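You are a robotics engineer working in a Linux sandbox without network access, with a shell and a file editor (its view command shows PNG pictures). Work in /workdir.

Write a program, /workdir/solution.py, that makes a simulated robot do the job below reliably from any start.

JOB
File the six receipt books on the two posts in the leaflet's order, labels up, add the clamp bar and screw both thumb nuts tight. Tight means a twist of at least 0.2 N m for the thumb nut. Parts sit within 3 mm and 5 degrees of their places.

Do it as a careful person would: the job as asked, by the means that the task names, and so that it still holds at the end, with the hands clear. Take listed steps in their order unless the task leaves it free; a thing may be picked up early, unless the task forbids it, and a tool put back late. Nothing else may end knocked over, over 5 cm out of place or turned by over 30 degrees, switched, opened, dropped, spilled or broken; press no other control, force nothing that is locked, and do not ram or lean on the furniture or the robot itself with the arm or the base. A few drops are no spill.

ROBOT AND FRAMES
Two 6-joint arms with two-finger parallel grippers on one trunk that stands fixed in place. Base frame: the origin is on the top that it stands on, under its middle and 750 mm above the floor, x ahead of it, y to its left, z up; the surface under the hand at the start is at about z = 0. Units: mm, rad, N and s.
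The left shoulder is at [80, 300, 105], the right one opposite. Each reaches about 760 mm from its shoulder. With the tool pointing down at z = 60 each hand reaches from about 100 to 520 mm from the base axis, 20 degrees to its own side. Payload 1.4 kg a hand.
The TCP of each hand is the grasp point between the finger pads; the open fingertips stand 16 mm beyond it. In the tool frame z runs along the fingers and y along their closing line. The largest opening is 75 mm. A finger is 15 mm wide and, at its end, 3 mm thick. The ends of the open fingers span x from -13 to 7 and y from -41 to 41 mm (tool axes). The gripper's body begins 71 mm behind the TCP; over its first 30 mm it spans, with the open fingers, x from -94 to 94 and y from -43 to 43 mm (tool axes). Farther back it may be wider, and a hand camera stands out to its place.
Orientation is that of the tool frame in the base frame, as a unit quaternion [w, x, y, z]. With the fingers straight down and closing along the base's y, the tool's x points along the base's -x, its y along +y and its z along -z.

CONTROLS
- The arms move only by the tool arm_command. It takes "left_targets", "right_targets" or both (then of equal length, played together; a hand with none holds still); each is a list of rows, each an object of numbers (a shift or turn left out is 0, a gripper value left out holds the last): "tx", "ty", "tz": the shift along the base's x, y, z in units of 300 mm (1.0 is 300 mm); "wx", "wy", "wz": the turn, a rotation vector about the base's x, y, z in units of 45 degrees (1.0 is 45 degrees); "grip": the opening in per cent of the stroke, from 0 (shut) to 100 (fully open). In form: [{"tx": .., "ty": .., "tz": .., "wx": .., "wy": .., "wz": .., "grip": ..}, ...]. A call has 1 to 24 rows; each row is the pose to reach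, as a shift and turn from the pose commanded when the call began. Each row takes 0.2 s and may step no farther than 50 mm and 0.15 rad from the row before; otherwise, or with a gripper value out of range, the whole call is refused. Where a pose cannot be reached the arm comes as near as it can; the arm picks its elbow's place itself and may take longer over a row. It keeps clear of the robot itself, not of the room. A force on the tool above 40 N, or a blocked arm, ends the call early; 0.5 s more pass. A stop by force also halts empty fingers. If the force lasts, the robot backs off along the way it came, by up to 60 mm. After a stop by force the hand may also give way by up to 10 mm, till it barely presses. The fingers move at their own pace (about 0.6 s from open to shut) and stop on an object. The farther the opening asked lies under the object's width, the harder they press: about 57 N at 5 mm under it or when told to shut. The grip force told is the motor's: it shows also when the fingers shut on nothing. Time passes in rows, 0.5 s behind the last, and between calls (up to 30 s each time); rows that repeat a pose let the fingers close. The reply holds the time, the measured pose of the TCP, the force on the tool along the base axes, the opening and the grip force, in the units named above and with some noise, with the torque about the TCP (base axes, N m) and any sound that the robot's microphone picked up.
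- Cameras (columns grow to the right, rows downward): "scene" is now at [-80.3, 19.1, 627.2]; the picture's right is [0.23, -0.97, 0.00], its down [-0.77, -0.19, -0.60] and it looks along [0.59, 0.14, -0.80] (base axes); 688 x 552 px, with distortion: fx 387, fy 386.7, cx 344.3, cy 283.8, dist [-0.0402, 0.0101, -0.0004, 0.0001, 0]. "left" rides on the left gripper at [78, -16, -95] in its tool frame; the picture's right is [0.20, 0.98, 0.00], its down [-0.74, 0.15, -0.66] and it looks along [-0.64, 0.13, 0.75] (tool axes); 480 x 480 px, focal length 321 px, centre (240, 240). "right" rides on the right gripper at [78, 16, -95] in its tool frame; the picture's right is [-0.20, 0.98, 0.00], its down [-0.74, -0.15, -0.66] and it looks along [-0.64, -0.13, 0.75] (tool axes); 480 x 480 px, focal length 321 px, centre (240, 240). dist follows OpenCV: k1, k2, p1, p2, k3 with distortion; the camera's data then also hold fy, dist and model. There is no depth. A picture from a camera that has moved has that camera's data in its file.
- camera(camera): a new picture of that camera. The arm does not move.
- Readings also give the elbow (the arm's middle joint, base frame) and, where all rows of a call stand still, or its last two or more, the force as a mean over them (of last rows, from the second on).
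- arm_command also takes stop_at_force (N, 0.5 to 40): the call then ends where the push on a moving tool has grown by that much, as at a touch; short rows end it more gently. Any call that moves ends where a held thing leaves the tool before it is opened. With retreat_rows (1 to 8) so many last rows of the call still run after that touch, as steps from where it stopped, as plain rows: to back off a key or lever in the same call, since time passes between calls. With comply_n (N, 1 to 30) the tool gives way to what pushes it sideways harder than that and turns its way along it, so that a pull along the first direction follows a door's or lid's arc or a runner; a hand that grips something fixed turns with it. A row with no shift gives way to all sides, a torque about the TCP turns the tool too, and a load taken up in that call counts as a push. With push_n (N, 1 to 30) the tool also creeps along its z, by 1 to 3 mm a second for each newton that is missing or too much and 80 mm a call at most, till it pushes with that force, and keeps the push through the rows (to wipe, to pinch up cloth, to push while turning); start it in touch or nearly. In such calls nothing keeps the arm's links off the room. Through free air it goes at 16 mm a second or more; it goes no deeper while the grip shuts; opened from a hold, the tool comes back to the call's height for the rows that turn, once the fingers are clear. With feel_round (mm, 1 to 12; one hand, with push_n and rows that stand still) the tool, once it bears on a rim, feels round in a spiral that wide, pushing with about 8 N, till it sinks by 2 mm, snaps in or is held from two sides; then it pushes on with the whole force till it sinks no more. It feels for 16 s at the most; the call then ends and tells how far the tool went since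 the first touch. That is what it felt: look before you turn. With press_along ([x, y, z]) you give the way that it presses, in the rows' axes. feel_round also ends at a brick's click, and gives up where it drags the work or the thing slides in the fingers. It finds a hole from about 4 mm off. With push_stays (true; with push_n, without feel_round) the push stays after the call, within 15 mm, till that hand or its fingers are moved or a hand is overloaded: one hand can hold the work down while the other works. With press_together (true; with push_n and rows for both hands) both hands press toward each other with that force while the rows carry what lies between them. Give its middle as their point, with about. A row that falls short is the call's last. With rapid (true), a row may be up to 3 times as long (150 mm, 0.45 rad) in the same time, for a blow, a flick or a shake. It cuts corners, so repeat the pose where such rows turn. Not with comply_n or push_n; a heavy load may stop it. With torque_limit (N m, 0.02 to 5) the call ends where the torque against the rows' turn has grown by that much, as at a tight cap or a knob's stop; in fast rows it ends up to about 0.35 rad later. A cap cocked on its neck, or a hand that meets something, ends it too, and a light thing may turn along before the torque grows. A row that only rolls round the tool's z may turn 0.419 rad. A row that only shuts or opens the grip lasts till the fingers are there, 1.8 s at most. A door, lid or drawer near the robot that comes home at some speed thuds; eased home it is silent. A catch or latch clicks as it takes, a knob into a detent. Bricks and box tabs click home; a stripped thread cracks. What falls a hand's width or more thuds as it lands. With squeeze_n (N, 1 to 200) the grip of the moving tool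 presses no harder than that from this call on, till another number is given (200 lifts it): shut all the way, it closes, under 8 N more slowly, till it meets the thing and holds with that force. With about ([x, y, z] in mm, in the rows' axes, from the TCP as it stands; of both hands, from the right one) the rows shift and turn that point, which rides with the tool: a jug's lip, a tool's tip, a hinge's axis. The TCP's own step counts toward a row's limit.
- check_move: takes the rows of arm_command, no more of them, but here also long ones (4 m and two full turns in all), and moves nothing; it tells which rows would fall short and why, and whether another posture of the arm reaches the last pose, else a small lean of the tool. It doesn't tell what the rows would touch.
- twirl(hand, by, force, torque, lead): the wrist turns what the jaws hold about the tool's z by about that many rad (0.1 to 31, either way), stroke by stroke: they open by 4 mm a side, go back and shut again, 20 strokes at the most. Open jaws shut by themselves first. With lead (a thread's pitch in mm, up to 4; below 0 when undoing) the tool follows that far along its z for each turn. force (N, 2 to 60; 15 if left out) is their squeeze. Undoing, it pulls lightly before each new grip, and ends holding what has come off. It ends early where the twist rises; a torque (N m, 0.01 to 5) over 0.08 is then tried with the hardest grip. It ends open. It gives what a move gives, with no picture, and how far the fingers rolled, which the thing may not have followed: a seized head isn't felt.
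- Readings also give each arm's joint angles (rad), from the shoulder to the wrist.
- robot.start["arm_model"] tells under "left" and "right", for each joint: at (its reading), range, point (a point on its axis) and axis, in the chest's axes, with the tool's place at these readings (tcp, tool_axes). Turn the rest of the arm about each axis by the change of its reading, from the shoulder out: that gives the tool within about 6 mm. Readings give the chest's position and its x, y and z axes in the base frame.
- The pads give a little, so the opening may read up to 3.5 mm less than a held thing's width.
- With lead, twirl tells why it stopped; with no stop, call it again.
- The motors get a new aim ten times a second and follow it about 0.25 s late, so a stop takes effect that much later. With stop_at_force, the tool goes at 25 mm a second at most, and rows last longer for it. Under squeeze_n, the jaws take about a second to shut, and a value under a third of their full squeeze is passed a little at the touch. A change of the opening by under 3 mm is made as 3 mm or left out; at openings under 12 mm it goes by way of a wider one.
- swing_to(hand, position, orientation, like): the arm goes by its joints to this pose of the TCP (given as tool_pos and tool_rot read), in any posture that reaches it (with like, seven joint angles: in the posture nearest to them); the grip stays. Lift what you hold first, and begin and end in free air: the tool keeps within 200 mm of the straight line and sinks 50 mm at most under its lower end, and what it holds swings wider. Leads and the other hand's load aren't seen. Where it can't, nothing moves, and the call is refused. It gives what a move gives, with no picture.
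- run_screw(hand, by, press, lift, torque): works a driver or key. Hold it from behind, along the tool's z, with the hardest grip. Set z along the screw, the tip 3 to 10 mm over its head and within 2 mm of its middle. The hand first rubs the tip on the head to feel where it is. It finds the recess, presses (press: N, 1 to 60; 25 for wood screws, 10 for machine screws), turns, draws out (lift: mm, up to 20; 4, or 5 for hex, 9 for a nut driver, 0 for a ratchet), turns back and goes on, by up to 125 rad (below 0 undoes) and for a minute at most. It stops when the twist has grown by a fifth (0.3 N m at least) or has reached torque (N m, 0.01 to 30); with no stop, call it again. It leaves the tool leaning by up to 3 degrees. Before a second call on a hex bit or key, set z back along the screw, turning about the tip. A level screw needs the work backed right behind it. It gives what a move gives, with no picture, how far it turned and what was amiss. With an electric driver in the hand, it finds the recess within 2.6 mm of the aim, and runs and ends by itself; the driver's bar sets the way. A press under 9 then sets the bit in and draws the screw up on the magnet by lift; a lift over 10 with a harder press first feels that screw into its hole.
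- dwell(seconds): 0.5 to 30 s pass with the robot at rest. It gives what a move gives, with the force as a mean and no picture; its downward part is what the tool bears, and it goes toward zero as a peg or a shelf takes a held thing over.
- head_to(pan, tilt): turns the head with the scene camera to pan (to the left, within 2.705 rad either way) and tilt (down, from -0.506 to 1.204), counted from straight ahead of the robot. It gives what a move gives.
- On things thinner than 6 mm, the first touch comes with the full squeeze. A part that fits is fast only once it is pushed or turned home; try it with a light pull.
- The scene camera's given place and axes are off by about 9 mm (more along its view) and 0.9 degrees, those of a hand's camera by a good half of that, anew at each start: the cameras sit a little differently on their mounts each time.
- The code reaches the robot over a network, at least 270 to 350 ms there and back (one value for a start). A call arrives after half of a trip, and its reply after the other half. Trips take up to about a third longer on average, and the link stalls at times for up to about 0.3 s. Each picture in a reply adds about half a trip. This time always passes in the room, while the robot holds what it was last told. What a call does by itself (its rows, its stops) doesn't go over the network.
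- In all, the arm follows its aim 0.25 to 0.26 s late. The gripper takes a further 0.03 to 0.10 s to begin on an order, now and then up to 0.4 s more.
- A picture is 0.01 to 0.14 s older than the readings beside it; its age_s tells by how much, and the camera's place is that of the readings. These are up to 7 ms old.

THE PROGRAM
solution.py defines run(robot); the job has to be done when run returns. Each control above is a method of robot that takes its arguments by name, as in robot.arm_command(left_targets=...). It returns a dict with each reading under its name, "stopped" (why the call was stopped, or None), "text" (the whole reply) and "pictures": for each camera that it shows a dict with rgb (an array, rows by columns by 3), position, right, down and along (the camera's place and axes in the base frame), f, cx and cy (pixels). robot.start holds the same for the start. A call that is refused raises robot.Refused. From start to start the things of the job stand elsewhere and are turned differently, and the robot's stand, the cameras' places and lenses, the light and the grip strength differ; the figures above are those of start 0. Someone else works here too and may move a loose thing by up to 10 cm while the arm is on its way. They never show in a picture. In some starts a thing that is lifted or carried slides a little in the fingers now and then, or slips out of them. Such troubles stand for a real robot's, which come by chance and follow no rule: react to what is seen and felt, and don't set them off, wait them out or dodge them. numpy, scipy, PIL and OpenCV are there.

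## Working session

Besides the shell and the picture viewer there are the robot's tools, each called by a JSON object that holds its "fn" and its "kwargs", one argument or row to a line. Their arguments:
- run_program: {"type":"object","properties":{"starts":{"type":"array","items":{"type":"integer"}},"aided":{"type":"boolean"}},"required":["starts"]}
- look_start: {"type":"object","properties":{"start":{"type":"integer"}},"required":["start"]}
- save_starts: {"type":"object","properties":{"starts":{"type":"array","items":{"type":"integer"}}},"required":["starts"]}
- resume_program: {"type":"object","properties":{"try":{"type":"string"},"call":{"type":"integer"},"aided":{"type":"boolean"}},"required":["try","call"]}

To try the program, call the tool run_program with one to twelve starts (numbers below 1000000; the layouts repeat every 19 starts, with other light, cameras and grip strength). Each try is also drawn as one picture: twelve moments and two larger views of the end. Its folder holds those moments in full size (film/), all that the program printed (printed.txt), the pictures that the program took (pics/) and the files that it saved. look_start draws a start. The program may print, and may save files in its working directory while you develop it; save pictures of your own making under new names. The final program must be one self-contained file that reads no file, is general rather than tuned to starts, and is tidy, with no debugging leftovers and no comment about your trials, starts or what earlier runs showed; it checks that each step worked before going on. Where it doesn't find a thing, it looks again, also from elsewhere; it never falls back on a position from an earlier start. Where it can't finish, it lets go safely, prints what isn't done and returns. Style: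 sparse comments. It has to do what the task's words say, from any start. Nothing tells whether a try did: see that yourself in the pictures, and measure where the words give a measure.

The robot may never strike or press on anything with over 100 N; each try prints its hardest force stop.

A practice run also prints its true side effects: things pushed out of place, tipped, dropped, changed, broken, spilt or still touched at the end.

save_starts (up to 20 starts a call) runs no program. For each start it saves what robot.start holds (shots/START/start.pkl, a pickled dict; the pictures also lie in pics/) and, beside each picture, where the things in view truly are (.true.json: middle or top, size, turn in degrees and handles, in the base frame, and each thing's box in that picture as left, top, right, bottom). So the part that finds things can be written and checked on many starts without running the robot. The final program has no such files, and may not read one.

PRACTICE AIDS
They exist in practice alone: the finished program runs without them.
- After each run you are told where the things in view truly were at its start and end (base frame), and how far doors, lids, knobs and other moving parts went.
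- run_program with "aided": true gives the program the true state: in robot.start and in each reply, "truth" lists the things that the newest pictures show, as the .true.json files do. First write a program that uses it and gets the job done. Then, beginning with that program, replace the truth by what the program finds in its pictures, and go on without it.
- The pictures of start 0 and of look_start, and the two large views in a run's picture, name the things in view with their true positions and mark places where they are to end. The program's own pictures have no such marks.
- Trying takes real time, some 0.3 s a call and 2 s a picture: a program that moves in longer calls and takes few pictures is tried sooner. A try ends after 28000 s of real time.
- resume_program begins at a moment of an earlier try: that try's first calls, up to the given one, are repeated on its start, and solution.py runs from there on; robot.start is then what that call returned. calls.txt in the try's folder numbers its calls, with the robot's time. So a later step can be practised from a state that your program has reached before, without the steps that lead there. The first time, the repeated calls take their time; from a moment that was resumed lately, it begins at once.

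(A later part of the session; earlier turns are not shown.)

```bash
cd /workdir; cat src/40_parts.py src/20_arm.py
```

```text
# Sizes in mm. Each part's frame has its origin in its underside, x along its length and z up.
POST_X, POST_Y, POST_RADIUS, POST_TOP = 40.0, 14.0, 2.2, 103.0
BOARD, PLATE, BOOK, BAR = 8.0, 16.0, 12.0, 4.0
STACK = PLATE + 6 * BOOK
STEEPEST = rad([50, 38, 0])
NUT_OPENING, NUT_TRAVEL, THREAD_PITCH, HARDEST = 36.0, 4.3, 0.8, 200.0


def resting(rolls, yaws, middle):
    """Poses about the origin, a list for each of the rolls: (angle about the part's x, height of its middle)."""
    return [[flat(0, 0, z, rad(yaw)) @ turn(X * rad(roll)) @ pose(-Z * middle) for yaw in yaws] for roll, z in rolls]


def fingertips_at(P, yaw, pitch):
    return downward(P, yaw, pitch) @ pose(-Z * FINGER_TIP[2])


class Grasp:
    """A tool pose in the part's frame.

    fits tells whether the part can be filed from it, squared how the closing fingers turn the part."""

    def __init__(self, tool, width, cost, fits=True, squared=np.eye(4)):
        self.tool, self.held = squared @ tool, inv(tool)
        self.width, self.cost, self.fits = width, cost, fits


class Part:
    POLISH, LEVEL, LOOK, SQUEEZE = (30, 30, 6, 6, 6, 10), 4, (240, 0), 40.0

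    @property
    def kind(self):
        return self.name

    @property
    def middle(self):
        return self.boxes[0].mean(0)

    def corners(self):
        return np.vstack([corners(*box) for box in self.boxes])

    def cloud(self):
        """Points about 10 mm apart that fill the part."""
        grids = [np.meshgrid(*[np.linspace(a, b, int((b - a) / 12) + 2) for a, b in box.T]) for box in self.boxes]
        return np.vstack([np.reshape(grid, (3, -1)).T for grid in grids])

    def grasp_frame(self, T):
        return levelled(T, self.middle) if tilt_of(T) < rad(self.LEVEL) else T

    def lowest(self, T):
        P = self.corners()
        return P[(P @ T[2, :3]).argmin()]


class Book(Part):
    AREA, STEP, SPAN, SURE, UPRIGHT = 4000, 3.0, 24, 0.55, rad(25)
    HOLES, PLAY = [[-POST_X, POST_Y, 0], [POST_X, POST_Y, 0]], 1.8
    LYING = resting([(0, BOARD)], range(0, 360, 10), 0)

    def __init__(self, index, month, tint):
        self.name, self.tint, self.tab = f'{month} book', tint, -60.0 + 24 * index
        self.seats = [pose([0, 0, PLATE + BOOK * index])]
        self.boxes = np.array([[[-75, -24, 0], [75, 24, BOOK]], [[self.tab - 11, -29, 8], [self.tab + 11, -24, BOOK]]])
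        x, y0, y1, z = 55.5, -19.1, 5.1, BOOK
        front = line([-75, -24, z], [75, -24, z], Y)
        self.face = np.vstack([
            line([-x, y0, z], [x, y0, z], -Y), line([-x, y1, z], [x, y1, z], Y),
            line([-x, y0, z], [-x, y1, z], -X, 2), line([x, y0, z], [x, y1, z], X, 2),
            ring([-POST_X, POST_Y, z], 3.2, True), ring([POST_X, POST_Y, z], 3.2, True),
            line([-75, -24, z], [-75, 24, z], X), line([75, -24, z], [75, 24, z], -X),
            front[abs(front[:, 0] - self.tab) > 18]])

    def colour(self, view):
        return view.tinted(*self.tint)

    def outline(self, eye):
        if eye[1] < 24:
            return np.vstack([self.face, line([-75, 24, BOOK], [75, 24, BOOK], -Y)])
        ends = [line([x, 24, 0], [x, 24, BOOK], -np.sign(x) * X) for x in (-75, 75) if unit(eye - Y * 24)[1] > 0.3]
        return np.vstack([self.face, line([-75, 24, 0], [75, 24, 0], -Y), *ends])

    def grasps(self, T):
        return [Grasp(fingertips_at([x, 0, 3 + abs(pitch) / 15], yaw, rad(pitch)), 48, abs(x) / 15 + abs(pitch) / 8,
                      abs(x) < 45)
                for x in (0, -16, 16, -28, 28, -40, 40, -55, 55) if abs(x - self.tab) > 27
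                for yaw in (0, np.pi) for pitch in (0, 10, -10, 20, -20, 30)]


class Posts:
    """What shows of the posts, in the base's frame."""

    def __init__(self, base):
        self.base, self.colour = base, base.colour

    def outline(self, eye):
        edges = []
        for x in (-POST_X, POST_X):
            foot, top = np.array([[x, POST_Y, PLATE + 4], [x, POST_Y, POST_TOP - POST_RADIUS]])
            side = unit(np.cross(Z, eye - top))
            up = unit(np.cross(eye - top, side))
            edges += [rod_side(foot, top, POST_RADIUS, eye, s * side, 2, False) for s in (-1, 1)]
            for a in rad([-50, -25, 0, 25, 50]):
                out = up * np.cos(a) + side * np.sin(a)
                edges.append([np.r_[top + POST_RADIUS * out, np.cross(out, unit(eye - top)), -out, 0]])
        return self.base.uncovered(np.vstack(edges), eye)


class Base(Part):
    """The base with all that has been filed on it."""

    name = 'base'
    STEP, SPAN, SURE, LOOK = 3.0, 57, 0.55, (280, 0)
    LYING = resting([(0, 0)], range(0, 360, 10), 0)
    seats = [np.eye(4)]

    def __init__(self):
        self.filed, self.posts = [], Posts(self)
        self.frame = np.array([[[-94.8, -44.7, 2], [94.8, 44.7, PLATE]]] + [
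            [[x - 2.5, POST_Y - 2.5, PLATE], [x + 2.5, POST_Y + 2.5, POST_TOP]] for x in (-POST_X, POST_X)])

    @property
    def boxes(self):
        return np.vstack([self.frame] + [part.boxes + part.seats[0][:3, 3] for part in self.filed])

    @property
    def books(self):
        return self.filed[:len(BOOKS)]

    @property
    def top(self):
        """The height of what a part would come to lie on."""
        return PLATE + BOOK * len(self.books)

    @property
    def AREA(self):
        return Book.AREA if self.filed else 14000

    def colour(self, view):
        return self.books[-1].colour(view) if self.filed else view.dark()

    def uncovered(self, E, eye, first=0, margin=1.5):
        """The samples that the filed parts, from the first on, leave in sight."""
        for part in self.filed[first:]:
            for lo, hi in part.boxes + part.seats[0][:3, 3]:
                E = E[~behind(E[:, :3], eye, lo - margin, hi + margin)]
        return E

    def outline(self, eye):
        edges = [self.uncovered(box_outline(*self.frame[0], 2, eye, 4, not self.filed), eye), self.posts.outline(eye)]
        for i, part in enumerate(self.filed[:len(BOOKS) + 1]):
            at = part.seats[0][:3, 3]
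            E = part.outline(eye - at) + np.r_[at, np.zeros(7)]
            E[:, 9] *= part is self.books[-1]
            edges.append(self.uncovered(E, eye, i + 1, 1))
        return np.vstack(edges)


class Bar(Part):
    name = 'clamp bar'
    AREA, STEP, SPAN, SURE, UPRIGHT = 600, 1.5, 12, 0.4, rad(25)
    HOLES, PLAY, LOOK = [[-POST_X, 0, 0], [POST_X, 0, 0]], 1.4, (180, 0)
    LYING = resting([(0, 17)], range(0, 180, 10), 10) + resting([(99, 8)], range(0, 360, 10), 10)
    boxes = np.array([[[-17.3, -5.8, BAR], [17.3, 5.8, 20]], [[-60, -9, 0], [60, 9, BAR]]])
    seats = [flat(0, POST_Y, STACK, yaw) for yaw in (0, np.pi)]

    def colour(self, view):
        return view.dark()

    def outline(self, eye):
        """The plate's sides mirror the desk, so its face alone counts unless it is seen edge on."""
        handle, plate = self.boxes
        if abs(unit(eye)[2]) > 0.3:
            (x, y, _), z = plate[1], BAR * (eye[2] > 0)
            steel = [ring([end, 0, z], 2.95, True, 12, False) for end in (-POST_X, POST_X)]
            for s in (-1, 1):
                steel += [line([-x, s * y, z], [x, s * y, z], -s * Y, 4, False),
                          line([s * x, -y, z], [s * x, y, z], -s * X, 3, False)]
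        else:
            steel = [box_outline(*plate, 0.2, eye, 4, False)]
        steel, black = np.vstack(steel), box_outline(*handle, 0.1, eye, 2)
        return np.vstack([steel[~behind(steel[:, :3], eye, *handle)],
                          black[~behind(black[:, :3], eye, plate[0], plate[1] - Z)]])

    def grasp_frame(self, T):
        """A bar that leans a little is squared up by the closing fingers."""
        roll = np.arctan2(T[2, 1], T[2, 2])
        if abs(roll) > rad(45):
            return T
        return T @ pose(self.middle) @ turn(-X * roll) @ pose(Z * 7 * abs(roll) - self.middle)

    def grasps(self, T):
        if tilt_of(T) < rad(45):
            return [Grasp(fingertips_at([0, 0, 8.5 + abs(pitch) / 12], yaw, rad(pitch)), 12, abs(pitch) / 8)
                    for yaw in (0, np.pi) for pitch in (0, 10, -10, 20, -20, 30)]
        up = np.sign(T[2, 1])
        plate, low_edge = pose(Z * BAR / 2) @ turn(-X * up * np.pi / 2), pose(-Y * up * 9)
        return [Grasp(plate @ fingertips_at([x, 0, 0], yaw, rad(pitch)), BAR, abs(x) / 15 + abs(pitch) / 8 + lean / 15,
                      False, low_edge @ turn(-X * up * rad(lean)) @ inv(low_edge))
                for x in (-32, 32, -45, 45) for yaw in (0, np.pi) for pitch in (0, 15, -15) for lean in (0, 9, 18, 27)]


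class Nut(Part):
    kind = 'thumb nut'
    AREA, STEP, SPAN, SURE, UPRIGHT = 500, 1.5, 12, 0.5, rad(60)
    HOLES, PLAY = [[0, 0, 0]], 1.1
    POLISH, LEVEL, LOOK, SQUEEZE = (30, 30, 6, 2, 2, 2), 5, (160, 20), HARDEST
    LYING = (resting([(0, 7.5), (0, 15.5), (180, 7.5)], [0], 7.5)
             + resting([(20, 9), (48, 11), (90, 12.5), (130, 11)], range(0, 360, 30), 7.5))
    RADIUS, HEIGHT, COLLAR, NECK = 12.6, 15.0, 4.85, 7.0
    boxes = np.array([[[-11.5, -11.5, COLLAR], [11.5, 11.5, HEIGHT]], [[-5, -5, 0], [5, 5, COLLAR]]])

    def __init__(self, name, x):
        self.name = f'{name} thumb nut'
        self.seats = [pose([x, POST_Y, STACK + BAR])]

    def colour(self, view):
        return view.tinted(44, 20, 0.6)

    def outline(self, eye):
        def drum(low, high, radius):
            edges = []
            for z, facing in ((high, eye[2] > high), (low, eye[2] < low)):
                E = ring([0, 0, z], radius, False, int(2.6 * radius))
                wall = ((E[:, :3] - eye) * E[:, 6:9]).sum(1) > 0
                E[:, 9] = wall != facing
                edges.append(E[wall | facing])
            if norm(eye[:2]) > 2 * radius:
                edges += [rod_side(Z * low, Z * high, radius, eye, s * np.cross(Z, eye), 2) for s in (-1, 1)]
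            return np.vstack(edges)

        def hidden(E, z, radius):
            share = (z - E[:, 2:3]) / (eye[2] - E[:, 2:3] + 1e-9)
            return (share[:, 0] > 0) & (norm((E[:, :3] + (eye - E[:, :3]) * share)[:, :2], axis=1) < radius + 0.4)

        head, collar = drum(self.COLLAR, self.HEIGHT, self.RADIUS), drum(0, self.COLLAR, self.NECK)
        collar[:, 9] = 0
        if eye[2] < self.COLLAR:
            head = head[~hidden(head, 0, self.NECK)]
        else:
            collar = collar[~hidden(collar, self.COLLAR, self.RADIUS) & (collar[:, 2] < self.COLLAR)]
        hole = ring([0, 0, self.HEIGHT if eye[2] > 0 else 0], 2.5, True, 20, -1)
        return np.vstack([head, collar, hole[:20 * (abs(unit(eye - Z * 7.5)[2]) > 0.2)]])

    def grasp_frame(self, T):
        """A tipped nut's x is turned toward where it leans."""
        if tilt_of(T) < rad(self.LEVEL):
            return levelled(T, self.middle)
        return T @ turn(Z * np.arctan2(-T[2, 1], -T[2, 0]))

    def grasp(self, yaw, pitch):
        return Grasp(fingertips_at([0, 0, 6.5 + abs(pitch) / 20], rad(yaw), rad(pitch)), 25, abs(pitch) / 12)

    def grasps(self, T):
        if tilt_of(T) < rad(self.LEVEL):
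            return [self.grasp(yaw, pitch) for yaw in range(0, 360, 20) for pitch in (0, 10, 20, 30, 36, -10)]
        T, grasps = self.grasp_frame(T), []
        ways = [np.arctan2(T[1, 2], T[0, 2])] if tilt_of(T) < rad(165) else rad(np.arange(0, 360, 30))
        for way, lean, side in itertools.product(ways, rad(np.arange(-18, 39, 7)), (-1, 1)):
            tool = fingertips_at(apply(T, self.middle), way + (side > 0) * np.pi, side * lean) @ pose(Z * 5)
            lowest = apply(tool, corners([-6, 0, 16], [7, 0, 16]))[:, 2].min()
            if tilt_of(T) - lean < rad(150):
                grasps.append(Grasp(inv(T) @ raised(tool, max(0, 3 - lowest)), 25, abs(tilt_of(T) - lean) * 4, False))
        return grasps


def levelled(T, point):
    """The pose stood upright about a point of the part."""
    upright = turn(unit(np.cross(T[:3, 2], Z)) * tilt_of(T)) @ pose(R=T[:3, :3])
    return pose(apply(T, point)) @ upright @ pose(-point)


BOOKS = [Book(i, month, tint) for i, (month, tint) in enumerate([
    ('January', (219, 22, 0.35)), ('February', (47, 10, 0.57)), ('March', (139, 30, 0.3)),
    ('April', (3, 11, 0.45)), ('May', (268, 24, 0.22)), ('June', (24, 9, 0.6))])]


JOINTS = [0, 1, 3, 4, 5, 6]
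OPEN = 75.0
CAMERA_AT = {'left': [77.7, -16.2, -94.7], 'right': [77.7, 16.2, -94.7]}


class Arm:
    """One arm. Poses are true ones: the readings corrected by the calibration."""

    def __init__(self, robot, side):
        self.robot, self.side = robot, side
        start = robot.start
        model, chest = start['arm_model'][side], np.array(start['chest position'])
        self.home = np.array(model['at'])[JOINTS]
        self.limits = np.array(model['range'])[JOINTS]
        self.points = np.array(model['point'])[JOINTS] + chest
        self.axes = unit(np.array(model['axis'])[JOINTS])
        self.tool = pose(np.array(model['tcp']) + chest, ortho(np.array(model['tool_axes']).T))
        self.foot = self.points[0, :2]
        self.offsets, self.shift = np.zeros(6), np.zeros(3)
        self.cast = np.ones(3)
        self.held = {}
        self.note(start)
        camera = camera_pose(start['pictures'][side])
        self.given_mount = pose(CAMERA_AT[side], self.read[:3, :3].T @ camera[:3, :3])
        self.mount = self.given_mount.copy()
        self.camera_shifts = [camera[:3, 3] - (self.read @ self.given_mount)[:3, 3]]

    def chain(self, q):
        """Tool pose at these joint angles, and its Jacobian."""
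        T, axes, points = np.eye(4), [], []
        for axis, point, angle in zip(self.axes, self.points, q - self.home):
            axes.append(T[:3, :3] @ axis)
            points.append(apply(T, point))
            R = rot(axis * angle)
            T = T @ pose(point - R @ point, R)
        T, axes = T @ self.tool, np.array(axes)
        return T, np.vstack([np.cross(axes, T[:3, 3] - points).T, axes.T])

    def angles(self, T, q):
        scale = np.array([1, 1, 1, 200, 200, 200])
        for _ in range(16):
            now, J = self.chain(q)
            error, J = gap(now, T) * scale, J * scale[:, None]
            if norm(error) < 0.03:
                return q
            step = np.linalg.solve(J.T @ J + 10 * np.eye(6), J.T @ error)
            q = q + step * min(1, 0.6 / abs(step).max())
        return None

    def solve(self, T, margin=0.03):
        """Joint angles that reach a true pose, or None."""
        T = pose(-self.shift) @ T
        x, y = apply(T, [-44, 0, -165])[:2] - self.foot
        azimuth = np.arctan2(y, x)
        if np.hypot(x, y) > 530:
            return None
        across = rot(Z * azimuth) @ Y
        roll = np.arctan2(T[:3, 0] @ across, T[:3, 1] @ across)
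        q = self.home.copy()
        q[0], q[5] = azimuth * np.sign(self.axes[0, 2]), -roll * np.sign(self.axes[5, 2])
        q = self.angles(T, q)
        if q is None:
            return None
        q = q - self.offsets
        return q if self.room(q) > margin else None

    def room(self, q):
        """How far the joints are from their ends and the elbow from straight."""
        return min((q - self.limits[:, 0]).min(), (self.limits[:, 1] - q).min(), (q[2] - 0.35) / 2)

    def reach(self, T, most=50):
        """Joint angles for a pose, with the fingers leaning outward as far as that needs."""
        out = unit(np.r_[T[:2, 3] - self.foot, 0])
        for lean in range(0, most + 1, 3):
            q = self.solve(moved(T, np.r_[0, 0, 0, np.cross(out, Z) * rad(lean)]))
            if q is not None:
                return q
        return None

    def cramped(self, q):
        """Whether the hand is so near an arm's foot or the head's mast that it may meet them."""
        P = apply(self.pose_at(q), [[0, 0, 0], [-44, 0, -100]])[:, :2]
        return any(norm(P - self.foot * [1, side] * abs(side), axis=1).min() < 170 for side in (-1, 0, 1))

    def pose_at(self, q):
        return pose(self.shift) @ self.chain(q + self.offsets)[0]

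    def note(self, reply):
        def get(name):
            return np.array(reply[f'{self.side}_{name}'], float)

        self.read = pose(get('tool_pos'), Rotation.from_quat(np.roll(get('tool_rot'), -1)).as_matrix())
        rough = get('joint angles')[JOINTS]
        fine = self.angles(self.read, rough)
        self.q = rough if fine is None else fine
        self.opening, self.squeeze, self.force = float(get('opening')), float(get('grasp_force')), get('wrist_force')
        self.reply = reply
        return reply

    @property
    def pose(self):
        return self.pose_at(self.q)

    def targets(self, steps, grip=None):
        rows = [dict(zip(('tx', 'ty', 'tz', 'wx', 'wy', 'wz'), np.r_[step[:3] / 300, step[3:] / rad(45)].tolist()))
                for step in steps]
        if grip is not None:
            for row, opening in zip(rows, np.broadcast_to(grip, len(rows))):
                row['grip'] = float(np.clip(opening / OPEN * 100, 0, 100))
        return {f'{self.side}_targets': rows}

    def rows(self, steps, grip=None, **options):
        """Runs shifts and turns counted from the present command; returns why it was stopped, if it was."""
        try:
            reply = self.note(self.robot.arm_command(**self.targets(steps, grip), **options))
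        except self.robot.Refused as refusal:
            return str(refusal)
        return reply['stopped'] or ('out of reach' if 'out of reach' in reply['text'] else None)

    def allows(self, path):
        """Whether the robot finds that the arm keeps clear of its body along these joint angles."""
        steps, count = [np.zeros(6)], 24 // len(path)
        for a, b in zip([self.q] + path, path):
            for i in range(count):
                step = gap(self.read, self.chain(a + (b - a) * (i + 1) / count)[0])
                if norm(step[3:] - steps[-1][3:]) > np.pi:
                    step[3:] -= 2 * np.pi * unit(step[3:])
                steps.append(step)
        return 'fall short' not in self.robot.check_move(**self.targets(steps[1:]))['text']

    def follow(self, path, speed=35, grip=None, **options):
        """Moves through joint angles at speed mm a row; returns why it was stopped, if it was."""
        poses, last = [], self.q
        for q in path:
            rates = np.array([self.chain(last + (q - last) * s)[1] @ (q - last) for s in (0, 0.5, 1)])
            count = int(max(norm(rates[:, :3], axis=1).max() / speed, norm(rates[:, 3:], axis=1).max() / 0.12)) + 1
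            poses += [self.chain(last + (q - last) * (i + 1) / count)[0] for i in range(count)]
            last = q
        for i in range(0, len(poses), 24):
            stopped = self.rows([gap(self.read, T) for T in poses[i:i + 24]], grip, **options)
            if stopped:
                return stopped
        return None

    def glide(self, T, speed=15, **options):
        """Moves in a straight line."""
        start = self.pose
        step = gap(start, T)
        count = int(norm(step[:3]) / 20) + 1
        path = [self.reach(moved(start, step * (i + 1) / count)) for i in range(count)]
        if any(q is None for q in path):
            raise Failed('out of reach')
        stopped = self.follow(path, speed, **options)
        if stopped:
            raise Failed(stopped)

    def step_to(self, T):
        """The row that leads to a true pose near by."""
        q = self.reach(T)
        if q is None:
            raise Failed('out of reach')
        return gap(self.read, self.chain(q)[0])

    def settle(self, T, tolerance=0.6, passes=3):
        """Works off what friction leaves of a move, ending each pass in a fading shake that frees the joints."""
        for i in range(passes):
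            error = gap(self.pose, T)
            if i and norm(error[:2]) < tolerance and abs(error[2]) < 2 * tolerance and norm(error[3:]) < rad(tolerance):
                break
            step, lead = self.step_to(T), int(max(norm(error[:3]) / 10, norm(error[3:]) / 0.08)) + 1
            if lead > 12:
                self.glide(T)
                continue
            rows = [step * (k + 1) / lead for k in range(lead)]
            stopped = self.rows(rows + [step + circling(k / 4, 2.5 * (1 - k / 10)) for k in range(11)])
            if stopped:
                raise Failed(stopped)

    def grip(self, opening, **options):
        self.rows([np.zeros(6)], opening, **options)

    def look(self):
        picture = self.robot.camera(camera=self.side)['pictures'][self.side]
        camera = camera_pose(picture)
        self.camera_shifts.append(camera[:3, 3] - (self.read @ self.given_mount)[:3, 3])
        read = pose(-np.median(self.camera_shifts, 0)) @ camera @ inv(self.given_mount)
        q = self.angles(read, self.q)
        if q is not None:
            self.read, self.q = read, q
        return picture


def circling(turns, radius):
    return np.r_[radius * np.cos(2 * np.pi * turns), radius * np.sin(2 * np.pi * turns), 0, 0, 0, 0]


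def camera_pose(picture):
    return pose(picture['position'], ortho(np.array([picture[k] for k in ('right', 'down', 'along')]).T))
```

```bash
cd /workdir; cat dev/views.py dev/load.py dev/rec.py dev/full.py dev/build.sh; cat src/30_vision.py
```

```text
exec(open('/workdir/dev/load.py').read()); exec(open('/workdir/dev/geofit.py').read())
exec(open('/workdir/dev/rec.py').read())
class R0:
    def __init__(s,st): s.start=st; s.start0=st
    def dwell(s,seconds): return s.start0
    def camera(s,camera): return s.next
def views(run,state,first=0):
    st,log=loadlog(run); rb=R0(st)
    job=restore(Job,rb,glob.glob(f'/workdir/runs/{run}*/{state}')[0] if not state.startswith('/') else state)
    V=[]
    for a in job.arms: a.held={}
    for i,(n,k,r) in enumerate(log):
        if n=='camera' and k['camera']!='scene':
            rb.next=r; a=job.arms[k['camera']=='right']; v=job.look(a); v.tool=a.pose; v.i=i; v.truth=r.get('truth',[]); v.side=a.side; v.opening=a.opening
            if i>=first: V.append(v)
        elif 'left_tool_pos' in r:
            for a in job.arms: a.note(r)
    return job,V
def crop(v,P,r=60,S=4,gain=1.2):
    u,w=np.clip(v.project(np.array(P,float)),0,479).astype(int)
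    im=np.clip(v.image*gain,0,255).astype(np.uint8)[...,::-1]
    return cv2.resize(cv2.copyMakeBorder(im,r,r,r,r,0)[w:w+2*r,u:u+2*r],None,fx=S,fy=S,interpolation=cv2.INTER_CUBIC)
import glob,pickle,json,re,time
for _f in sorted(glob.glob('/workdir/src/*.py')): exec(compile(open(_f).read(),_f,'exec'))
np.set_printoptions(linewidth=200,suppress=True,precision=2)
deg=np.degrees
def unpack(r):
    for p in r.get('pictures',{}).values():
        if p['rgb'].ndim<3: p['rgb']=cv2.imdecode(p['rgb'],1)
    return r
def loadlog(run):
    st,log=pickle.load(open(glob.glob(f'/workdir/runs/{run}*/log.pkl')[0],'rb'))
    return unpack(st),[(n,k,unpack(r)) for n,k,r in log]
class Fake:
    def __init__(s,st): s.start=st
    def camera(s,camera): return s.next
def replay(run):
    """yields (call number, arm, picture) with arm state updated"""
    st,log=loadlog(run);rb=Fake(st);arms={h:Arm(rb,h) for h in('left','right')};out=[]
    for i,(n,k,r) in enumerate(log):
        if n=='camera':
            c=k['camera']
            if c=='scene': out.append((i,c,None,None,r['pictures'][c]))
            else:
                rb.next=r;p=arms[c].look();out.append((i,c,arms[c].q.copy(),arms[c].opening,p))
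        elif 'left_tool_pos' in r:
            for a in arms.values():a.note(r)
    return arms,out
def draw(view,part,T,im=None,S=2,col=(0,255,0)):
    if im is None:
        im=cv2.resize(np.clip(view.image,0,255).astype(np.uint8)[...,::-1],None,fx=S,fy=S,interpolation=cv2.INTER_CUBIC)
    E=outline_in(view,part,T);uv=view.project(apply(T,E[:,:3]));ok=view.visible(uv)
    for (u,v),o in zip(uv,ok): cv2.circle(im,(int(((u+.5)*S-.5)*8),int(((v+.5)*S-.5)*8)),8,col if o else (0,0,255),-1,cv2.LINE_AA,3)
    return im
def show(T): return f'({T[0,3]:.1f},{T[1,3]:.1f},{T[2,3]:.1f}) yaw {deg(yaw_of(T)):.1f} up {deg(T[:2,2])}'
def tile(ims,cols,name='/workdir/pics/a.png'):
    H=max(i.shape[0] for i in ims);W=max(i.shape[1] for i in ims)
    ims=[cv2.copyMakeBorder(i,0,H-i.shape[0],0,W-i.shape[1],0) for i in ims]
    while len(ims)%cols: ims.append(ims[0]*0)
    cv2.imwrite(name,np.vstack([np.hstack(ims[i:i+cols]) for i in range(0,len(ims),cols)]))
def g6(x): return np.r_[x[:3], deg(x[3:])].round(1)
class End(Exception): pass
class Play:
    """plays a log back in order, skipping calls that are not asked for"""
    class Refused(Exception): pass
    def __init__(s,run): s.start,s.log=loadlog(run);s.i=0
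    def __getattr__(s,name):
        def call(**kw):
            if s.i>=len(s.log): raise End()
            n,k,r=s.log[s.i]
            if n!=name:
                if name=='check_move': return {'text':''}
                if n=='check_move': s.i+=1;return call(**kw)
                if name=='arm_command': return next(r for n,k,r in s.log[s.i-1::-1] if 'left_tool_pos' in r)
                s.i+=1;return call(**kw)
            s.i+=1;return r
        return call
def log(*a):
    if VERBOSE: print(*a)
VERBOSE=True


import pickle, time, traceback
np.set_printoptions(linewidth=200, suppress=True, precision=2)
deg = np.degrees
def show(T): return f'({T[0,3]:.1f},{T[1,3]:.1f},{T[2,3]:.1f}) yaw {deg(yaw_of(T)):.1f} up {deg(T[:2,2])}'
def g6(x): return np.r_[x[:3], deg(x[3:])].round(1)
class Rec:
    def __init__(s, robot):
        s._r = robot; s.start = robot.start; s.Refused = robot.Refused; s.log = []; s.base_count = 0; s.now = 0.0; _LOG['robot'] = s
    def __getattr__(s, name):
        f = getattr(s._r, name)
        def call(**kw):
            rep = f(**kw); s.log.append((name, kw, rep)); s.now = rep.get('time', s.now) or s.now
            return rep
        return call
    def save(s):
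        def pack(r):
            r = dict(r); r['pictures'] = {c: {**p, 'rgb': cv2.imencode('.png', p['rgb'], [16, 1])[1]} for c, p in r.get('pictures', {}).items()}
            return r
        pickle.dump((pack(s.start), [(n, k, pack(r)) for n, k, r in s.log]), open('log.pkl', 'wb'))
def checkpoint(job, tag=''):
    n = len(job.robot.log) + getattr(job.robot, 'base_count', 0)
    arms = [{k: getattr(a, k) for k in ('offsets', 'shift', 'mount', 'given_mount', 'cast', 'camera_shifts', 'home', 'points', 'axes', 'tool', 'foot', 'limits')} for a in job.arms]
    for a, d in zip(job.arms, arms): d['held'] = {p.name: H for p, H in a.held.items()}
    st = dict(arms=arms, places={p.name: T for p, T in job.places.items()}, filed=[p.name for p in job.base.filed], examined=[p.name for p in job.examined],
              rest={k: getattr(job, k) for k in ('head_error', 'far_edge', 'sides', 'spots_seen')}, last_seen={p.name: P for p, P in job.last_seen.items()}, start={k: v for k, v in job.robot.start.items() if k != 'truth'}, n=n)
    pickle.dump(st, open(f'state_{n}.pkl', 'wb')); log('CHECKPOINT', n, tag)
def restore(cls, robot, path):
    st = pickle.load(open(path, 'rb')); live = robot.start
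    robot.start = st['start']; robot.base_count = st['n']
    job = cls(robot); names = {p.name: p for p in [job.base] + job.parts}
    for a, d in zip(job.arms, st['arms']):
        a.__dict__.update(d); a.held = {names[k]: H for k, H in d['held'].items()}
    job.places = {names[k]: T for k, T in st['places'].items()}; job.base.filed = [names[k] for k in st['filed']]
    job.examined = {names[k] for k in st['examined']}; job.__dict__.update(st['rest']); job.overview = True
    job.last_seen = {names[k]: P for k, P in st.get('last_seen', {}).items()}
    rep = robot.dwell(seconds=0.5)
    for a in job.arms: a.note(rep)
    return job
_LOG = {'f': None, 'robot': None}
def log(*a):
    r = _LOG['robot']
    head = f'{len(r.log) + r.base_count:4d} {r.now:6.1f}' if r is not None else ''
    if _LOG['f'] is None: _LOG['f'] = open('debug.txt', 'w') if r is not None else __import__('sys').stdout
    print(head, *a, file=_LOG['f'], flush=True)
def true_nut(job, arm, start):
    r = job.robot.camera(camera=arm.side)
    t = [t for t in r.get('truth', []) if t['name'] == 'thumb nut' and norm(np.array(t['centre'][:2]) - start[:2, 3]) < 15]
    return (t[0]['yaw'], t[0]['centre'][2]) if t else None
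PROBE_FROM = 8
def probe(job, arm, start, tool, reached):
    if len(job.base.filed) < PROBE_FROM: return
    log('      PROBE before', true_nut(job, arm, start))
    arm.grip(NUT_OPENING)
    if reached > 0.05: arm.rows(job.arc(arm, start, tool, reached, 0, 0.14))
    arm.settle(start @ tool, 0.7, 2); arm.grip(0, squeeze_n=HARDEST)
    log('      PROBE gripped', true_nut(job, arm, start), arm.reply[f'{arm.side}_ft_torque'], arm.opening)
    for k in range(5):
        rows = job.arc(arm, start, tool, rad(6 * k), rad(6 * k + 6), 0.03)
        arm.rows(rows + rows[-1:] * 3)
        log('      PROBE', 6 * k + 6, round(deg(wrap(yaw_of(start) - yaw_of(arm.pose @ inv(tool)))), 1), true_nut(job, arm, start), arm.reply[f'{arm.side}_ft_torque'])
_run = run
def _wrap():
    fit, prepare = Job.fit, Job.prepare
    def fit2(self, part):
        fit(self, part); checkpoint(self, part.name)
    def prepare2(self):
        prepare(self); checkpoint(self, 'calibrated')
        for a in self.arms: log('calib', a.side, deg(a.offsets), a.shift, g6(gap(a.given_mount, a.mount)))
        for p, T in self.places.items(): log('place', p.name, show(T), p in self.examined)
    Job.fit, Job.prepare = fit2, prepare2
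_wrap()
def run(robot):
    robot = Rec(robot)
    try:
        _run(robot)
        log('END')
    except Exception:
        log(traceback.format_exc()); print(traceback.format_exc()[-300:])
    finally:
        robot.save()
#!/bin/bash
# usage: build.sh exp.py
cd /workdir; cat src/*.py dev/rec.py $1 > solution.py; python3 -c "import solution"


DESK_COLOUR = np.array([160.0, 163.0, 140.0])
FINGER_TIP = np.array([5.0, 1.5, 16.0])
FINGER_SECTIONS = [(16, -6, 7, 2.5), (-14, -23, 7, 9), (-62, -75, 8, 30)]


def ramp(x, at, width):
    return np.clip((x - at) / width + 0.5, 0, 1)


def sample(image, uv):
    uv = np.asarray(uv, np.float32)
    return cv2.remap(image, uv, None, cv2.INTER_LINEAR, borderMode=cv2.BORDER_REPLICATE)


def off_desk_colour(pixels):
    return norm((pixels + 1) / (pixels + 1).sum(-1, keepdims=True) - DESK_COLOUR / DESK_COLOUR.sum(), axis=-1)


class View:
    """A picture with the pose of its camera."""

    def __init__(self, picture, T):
        self.T = T
        self.focal = np.array([picture['f'], picture.get('fy', picture['f'])])
        self.centre = np.array([picture['cx'], picture['cy']]) - 0.5
        self.dist = np.array(picture.get('dist', np.zeros(5)), float)
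        self.raw = cv2.GaussianBlur(picture['rgb'].astype(np.float32), (0, 0), 0.6)
        self.size = np.array(self.raw.shape[1::-1])
        self.blocked = np.zeros(self.raw.shape[:2], np.uint8)
        self.solids = {}

    def desk_pixels(self):
        """A sample of the pixels that lie over the work area."""
        v, u = np.mgrid[0:self.size[1]:3, 0:self.size[0]:3].reshape(2, -1)
        keep = (self.blocked[v, u] == 0) & in_work_area(self.ground(np.c_[u, v], 0))
        return self.raw[v[keep], u[keep]]

    def balance(self, cast):
        """Takes out the camera's colour cast and sets the brightness by the desk top."""
        pixels = self.desk_pixels() * cast
        desk = pixels[(off_desk_colour(pixels) < 0.022) & (pixels.mean(1) > 60)]
        level = DESK_COLOUR.mean() / np.median(desk.mean(1)) if len(desk) > 400 else 1.1
        self.image = self.raw * np.float32(cast * level)
        self.hue, self.saturation, self.value = cv2.split(cv2.cvtColor(self.image / 255, cv2.COLOR_RGB2HSV))
        self.maps = {}
        return self

    @property
    def eye(self):
        return self.T[:3, 3]

    def project(self, P):
        C = (P - self.eye) @ self.T[:3, :3]
        xy = np.clip(C[..., :2] / np.maximum(C[..., 2:], 1), -20, 20)
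        if self.dist.any():
            r2 = np.minimum((xy ** 2).sum(-1, keepdims=True), 3)
            xy = xy * (1 + self.dist[0] * r2 + self.dist[1] * r2 ** 2)
        return xy * self.focal + self.centre

    def ground(self, uv, z):
        """Where the pixels' rays meet the height z."""
        xy = (uv - self.centre) / self.focal
        r2 = (xy ** 2).sum(-1, keepdims=True)
        xy = xy / (1 + self.dist[0] * r2 + self.dist[1] * r2 ** 2)
        ray = np.concatenate([xy, np.ones_like(r2)], -1) @ self.T[:3, :3].T
        return self.eye + ray * (z - self.eye[2]) / np.minimum(ray[..., 2:], -1e-3)

    def visible(self, uv):
        within = ((uv > 3) & (uv < self.size - 4)).all(-1)
        u, v = np.moveaxis(np.clip(np.rint(uv), 0, self.size - 1).astype(int), -1, 0)
        return within & (self.blocked[v, u] == 0)

    def cover(self, P, grow=3):
        hull = cv2.convexHull(np.rint(self.project(P)).astype(np.int32))
        cv2.fillConvexPoly(self.blocked, hull, 1)
        cv2.polylines(self.blocked, [hull], True, 1, 2 * grow + 1)

    def cover_hand(self, tool, opening, grow=3):
        for side in (-1, 1):
            rings = [corners([x0, opening / 2, z], [x1, opening / 2 + thick, z]) * [1, side, 1]
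                     for z, x0, x1, thick in FINGER_SECTIONS]
            for pair in zip(rings, rings[1:]):
                self.cover(apply(tool, np.vstack(pair)), grow)
        self.cover(apply(tool, corners([-90, -62, -90], [14, 62, -60])), grow)

    def tinted(self, hue, width, saturation):
        key = (hue, width, saturation)
        if key not in self.maps:
            off = abs((self.hue - hue + 180) % 360 - 180)
            self.maps[key] = np.float32(ramp(-off, -width, 4) * ramp(self.saturation, saturation, 0.1)
                                        * ramp(self.value, 0.09, 0.06))
        return self.maps[key]

    def gradients(self, blur):
        if blur not in self.maps:
            soft = cv2.GaussianBlur(self.image, (0, 0), blur)
            self.maps[blur] = [cv2.Sobel(soft, -1, dx, 1 - dx, scale=blur / 8) for dx in (1, 0)]
        return self.maps[blur]

    def dark(self):
        if 'dark' not in self.maps:
            warm = self.image[..., 0] - self.image[..., 2]
            self.maps['dark'] = np.float32(ramp(-self.value, -0.34, 0.14) * ramp(-abs(warm + 4), -22, 12))
        return self.maps['dark']


def in_work_area(P):
    x, y = P[..., 0], abs(P[..., 1])
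    return (x > 70) & (np.hypot(x - 60, y - 300) < 580) & (y < 600) & (np.hypot(x - 60, y - 300) > 65)


def colour_cast(views):
    """The channel gains that give the desk top its own colour."""
    pixels = np.vstack([view.desk_pixels() for view in views])
    pixels, cast = pixels[(pixels.mean(1) > 80) & (pixels.mean(1) < 200)], np.ones(3)
    for spread in (0.1, 0.06, 0.04, 0.025, 0.02):
        desk = pixels[off_desk_colour(pixels * cast) < spread]
        if len(desk) > 100:
            cast = np.median(DESK_COLOUR / (desk + 1) * desk.mean(1, keepdims=True), 0) / DESK_COLOUR.mean()
    return cast


# An outline is an array of samples: point, tangent, inward direction, and what is known of the edge there:
# 1 that the part's colour ends, -1 that it gets darker outward, 0 nothing.

def line(a, b, inward, spacing=3.0, bounds=True):
    a, b = np.array(a, float), np.array(b, float)
    length = norm(b - a)
    steps = np.linspace(1.5, length - 1.5, max(2, int(length / spacing)))
    rest = np.r_[(b - a) / length, inward, bounds]
    return np.c_[a + np.outer(steps, rest[:3]), np.tile(rest, (len(steps), 1))]


def ring(centre, radius, outward, count=12, bounds=True):
    a = np.arange(count) * 2 * np.pi / count
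    N = np.c_[np.cos(a), np.sin(a), 0 * a]
    return np.c_[centre + radius * N, np.cross(Z, N), N * (1 if outward else -1), np.full(count, bounds)]


def rod_side(a, b, radius, eye, toward, spacing=3.0, bounds=True):
    """The outline of a round rod on the side given by toward."""
    a, b = np.array(a, float), np.array(b, float)
    sight = (eye - a) - unit(b - a) * ((eye - a) @ unit(b - a))
    side = unit(np.cross(b - a, sight))
    side *= 1 if side @ toward >= 0 else -1
    lean = min(radius / norm(sight), 0.9)
    out = side * np.sqrt(1 - lean ** 2) + unit(sight) * lean
    return line(a + radius * out, b + radius * out, -out, spacing, bounds)


def box_outline(lo, hi, bevel, eye, spacing=3.0, bounds=True):
    lo, hi = np.array(lo, float) + bevel, np.array(hi, float) - bevel
    edges = []
    for i in range(3):
        j, k = (i + 1) % 3, (i + 2) % 3
        for sj, sk in itertools.product((-1, 1), repeat=2):
            a, b, toward = lo.copy(), hi.copy(), np.zeros(3)
            a[j] = b[j] = hi[j] if sj > 0 else lo[j]
            a[k] = b[k] = hi[k] if sk > 0 else lo[k]
            toward[j], toward[k] = sj, sk
            if (sj * (eye[j] - a[j]) > bevel) != (sk * (eye[k] - a[k]) > bevel) and hi[i] - lo[i] > 4:
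                edges.append(rod_side(a, b, bevel, eye, toward, spacing, bounds))
    return np.vstack(edges)


def behind(P, eye, lo, hi):
    """Which points a box hides from the eye."""
    d = P - eye + 1e-9
    t0, t1 = (np.array(lo) - eye) / d, (np.array(hi) - eye) / d
    enter, leave = np.minimum(t0, t1).max(1), np.maximum(t0, t1).min(1)
    return (enter < leave) & (enter < 1) & (leave > 0)


def outline_in(view, part, T):
    E = part.outline(apply(inv(T), view.eye))
    for other, S in view.solids.items():
        if other is not part:
            for lo, hi in other.boxes:
                E = E[~behind(apply(inv(S) @ T, E[:, :3]), apply(inv(S), view.eye), lo - 1, hi + 1)]
    return E


def shown(view, part, T):
    """The points of the part's outline that the view shows, in the part's frame."""
    P = outline_in(view, part, T)[:, :3]
    return P[view.visible(view.project(apply(T, P)))]


def across(view, T, E):
    """The samples' pixels and unit normals that point into the part."""
    uv = view.project(apply(T, E[:, :3]))
    t = unit(view.project(apply(T, E[:, :3] + 0.3 * E[:, 3:6])) - uv)
    n = np.c_[-t[:, 1], t[:, 0]]
    inward = view.project(apply(T, E[:, :3] + 0.3 * E[:, 6:9])) - uv
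    return uv, t, n * np.where((inward * n).sum(1) < 0, -1, 1)[:, None]


def search(view, part, poses, span, step, keep=3):
    """The best of these poses, each shifted over the desk, by how well the part's colour fills its outline."""
    colour = part.colour(view)
    grid = np.arange(-span, span + 0.1, step)
    shifts = np.array([[x, y, 0] for x in grid for y in grid])
    scale = view.focal[0] / norm(poses[0][:3, 3] - view.eye)
    soft = cv2.GaussianBlur(colour, (0, 0), max(0.5, 0.35 * step * scale))
    found = []
    for T in poses:
        E = outline_in(view, part, T)
        E = E[E[:, 9] > 0]
        E = E[::max(1, len(E) // 60)]
        if len(E) < 8:
            continue
        n = across(view, T, E)[2] * max(1.2, min(0.7 * step, 3) * scale)
        uv = view.project(apply(T, E[:, :3]) + shifts[:, None])
        score = np.where(view.visible(uv), sample(soft, uv + n) - sample(soft, uv - n), 0.08).mean(1)
        found.append((score.max(), pose(shifts[score.argmax()]) @ T))
    return sorted(found, key=lambda f: -f[0])[:keep]


def edge_search(view, part, poses, span, rise, step, keep=4):
    """The best few of these poses, each shifted about, by how well edges run along the part's outline."""
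    grid = np.arange(-span, span + 0.1, step)
    shifts = np.array(list(itertools.product(grid, grid, np.arange(-rise, rise + 0.1, 2 * step))))
    found = []
    for T in poses:
        E = outline_in(view, part, T)
        uv, _, n = across(view, T, E)
        near = (abs(uv - view.centre) < view.centre + 30).all(1)
        if near.sum() < 8:
            continue
        uv = view.project(apply(T, E[near, :3]) + shifts[:, None])
        slope = sum(sample(g, uv) * n[near, i, None] for i, g in enumerate(view.gradients(max(1.0, 1.2 * step))))
        score = np.where(view.visible(uv), np.tanh(norm(slope, axis=2) / 12), 0.25).mean(1)
        for _ in range(keep):
            best = shifts[score.argmax()]
            found.append((score.max(), pose(best) @ T))
            score[norm((shifts - best) * [1, 1, 0.3], axis=1) < 2.2 * step] = 0
    return [T for _, T in sorted(found, key=lambda f: -f[0])[:keep]] or poses[:1]


def swivelled(T, *angles):
    return [moved(T, np.r_[0, 0, 0, 0, 0, rad(angle)]) for angle in angles]


def find_edges(view, part, T, reach):
    """For each sample of the outline, the likeliest edge within reach pixels and its weight."""
    E = outline_in(view, part, T)
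    uv, t, n = across(view, T, E)
    seen = view.visible(uv)
    E, uv, t, n = E[seen], uv[seen], t[seen], n[seen]
    if not len(E):
        return E, uv, n, np.zeros(0)
    s = np.arange(-reach - 2, reach + 2.1, 0.5)
    grid = uv[:, None] + s[:, None] * n[:, None]
    profile = sum(sample(view.image, grid + a * t[:, None]) for a in (-1, 0, 1)) / 3
    slope = norm(profile[:, 2:] - profile[:, :-2], axis=2)
    colour = sample(part.colour(view), grid)
    darkens = (profile[:, 6:-2] - profile[:, 2:-6]).sum(2) > 0
    ends = np.where(E[:, 9:] > 0, colour[:, 8:] * (1 - 0.9 * colour[:, :-8]), darkens | (E[:, 9:] == 0))
    score = slope[:, 3:-3] * ends
    best = (score * np.exp(-0.5 * (s[4:-4] / (reach + 0.5)) ** 2)).argmax(1)
    rows = np.arange(len(E))
    peak = slope[rows[:, None], best[:, None] + np.arange(7)]
    peak = np.maximum(peak - 0.55 * peak.max(1, keepdims=True), 0) + 1e-9
    edge = uv + n * (s[4:-4][best] + 0.5 * (peak @ np.arange(-3, 4)) / peak.sum(1))[:, None]
    return E, edge, n, np.clip((score[rows, best] - 4) / 10, 0, 1) * view.visible(edge)


class Fit:
    """A part's pose fitted to the edges in some views.

    prior is a pose, sigma its spread: shifts (mm) and turns (degrees) in the base's axes."""

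    PIXEL_NOISE = 0.6

    def __init__(self, views, part, T, reaches=(8, 5, 3, 2, 2), prior=None, sigma=(30, 30, 10, 10, 10, 20)):
        prior = T if prior is None else prior
        stiffness = np.diag(1 / np.r_[sigma[:3], rad(sigma[3:])] ** 2)
        for reach in reaches:
            found = [(view,) + find_edges(view, part, T, reach) for view in views]
            strength = np.concatenate([f[4] for f in found])
            for i in range(4):
                r, J = map(np.concatenate, zip(*[self.misfit(T, *f[:4]) for f in found]))
                w = strength / (1 + (r / max(0.7, reach / (1 + i))) ** 2) ** 2
                noise = max(self.PIXEL_NOISE, reach / 3) ** 2
                self.information = J.T @ (J * w[:, None]) / noise
                pull = J.T @ (w * r) / noise + stiffness @ gap(prior, T)
                T = moved(T, -np.linalg.solve(self.information + stiffness, pull))
        self.T, self.count, self.oddness = T, len(r), gap(prior, T) @ stiffness @ gap(prior, T)
        self.score = strength @ (abs(r) < 1.1) / max(self.count, 12)

    def covariance(self, shift, degrees):
        """The pose's spread, with that of the camera's own place added."""
        own = 6 * np.linalg.inv(self.information + np.diag([1e-3] * 3 + [1] * 3))
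        return own + np.diag(np.repeat([shift, rad(degrees)], 3) ** 2)

    @staticmethod
    def misfit(T, view, E, edge, n):
        P = apply(T, E[:, :3])
        uv = view.project(P)
        grad = np.stack([((view.project(P + 0.05 * axis) - uv) * n).sum(1) for axis in (X, Y, Z)], 1) / 0.05
        return ((uv - edge) * n).sum(1), np.c_[grad, np.cross(P - T[:3, 3], grad)]


def best_fit(view, part, starts, prior, sigma):
    fits = [Fit([view], part, T, (5, 3, 2, 2), prior, sigma) for T in starts]
    return max(fits, key=lambda fit: fit.score - 0.01 * fit.oddness)


def fit_together(views, part, T):
    """Score and pose of a part by several views, whose cameras may each be a little off."""
    fits = [Fit([view], part, T, (5, 3, 2, 2), sigma=(5, 5, 4, 8, 8, 8)) for view in views]
    weights = [np.linalg.inv(fit.covariance(2.0, 0.7)) for fit in fits]
    T = moved(T, np.linalg.solve(sum(weights), sum(W @ gap(T, fit.T) for W, fit in zip(weights, fits))))
    return np.mean([Fit([view], part, T, (5, 3, 2), sigma=(3, 3, 3, 1, 1, 1)).score for view in views]), T


def patches(view, part, floor):
    """Where the colour patches that may be the part lie, if it rests at about that height."""
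    mask = np.uint8((part.colour(view) > 0.5) & (view.blocked == 0))
    mask = cv2.morphologyEx(mask, cv2.MORPH_OPEN, np.ones((3, 3), np.uint8))
    _, labels, stats, middles = cv2.connectedComponentsWithStats(mask)
    found = []
    for label in np.nonzero(stats[1:, 4] >= 16)[0] + 1:
        P = view.ground(middles[label], floor + 15)
        size = stats[label, 4] * (norm(P - view.eye) / view.focal[0]) ** 2 / part.AREA
        if in_work_area(P) and 0.15 < size < 6:
            found.append((abs(np.log(size)), P))
            if size > 1.6:
                pixels = np.argwhere(labels == label)[:, ::-1]
                along = (pixels - middles[label]) @ np.linalg.svd(pixels - middles[label], False)[2][0]
                found += [(1, view.ground(pixels[half].mean(0), floor + 15)) for half in (along < 0, along > 0)]
    return [P - Z * 15 for _, P in sorted(found, key=lambda f: f[0])]


def match(view, part, P):
    """Fits of the ways the part may lie near P, best first."""
    found = [guess for poses in part.LYING
             for guess in search(view, part, pose(P) @ poses, part.SPAN, part.STEP, max(2, 4 // len(part.LYING)))]
    scale = view.focal[0] / norm(P - view.eye)
    reaches = (8, 5, 3, 2, 2) if scale * part.STEP > 2.5 else (4, 3, 2, 2)
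    fits = [Fit([view], part, T, reaches, sigma=(30, 30, 4, 3, 3, 20)) for filled, T in found if filled > 0.2]
    return sorted(fits, key=lambda fit: -fit.score)
```

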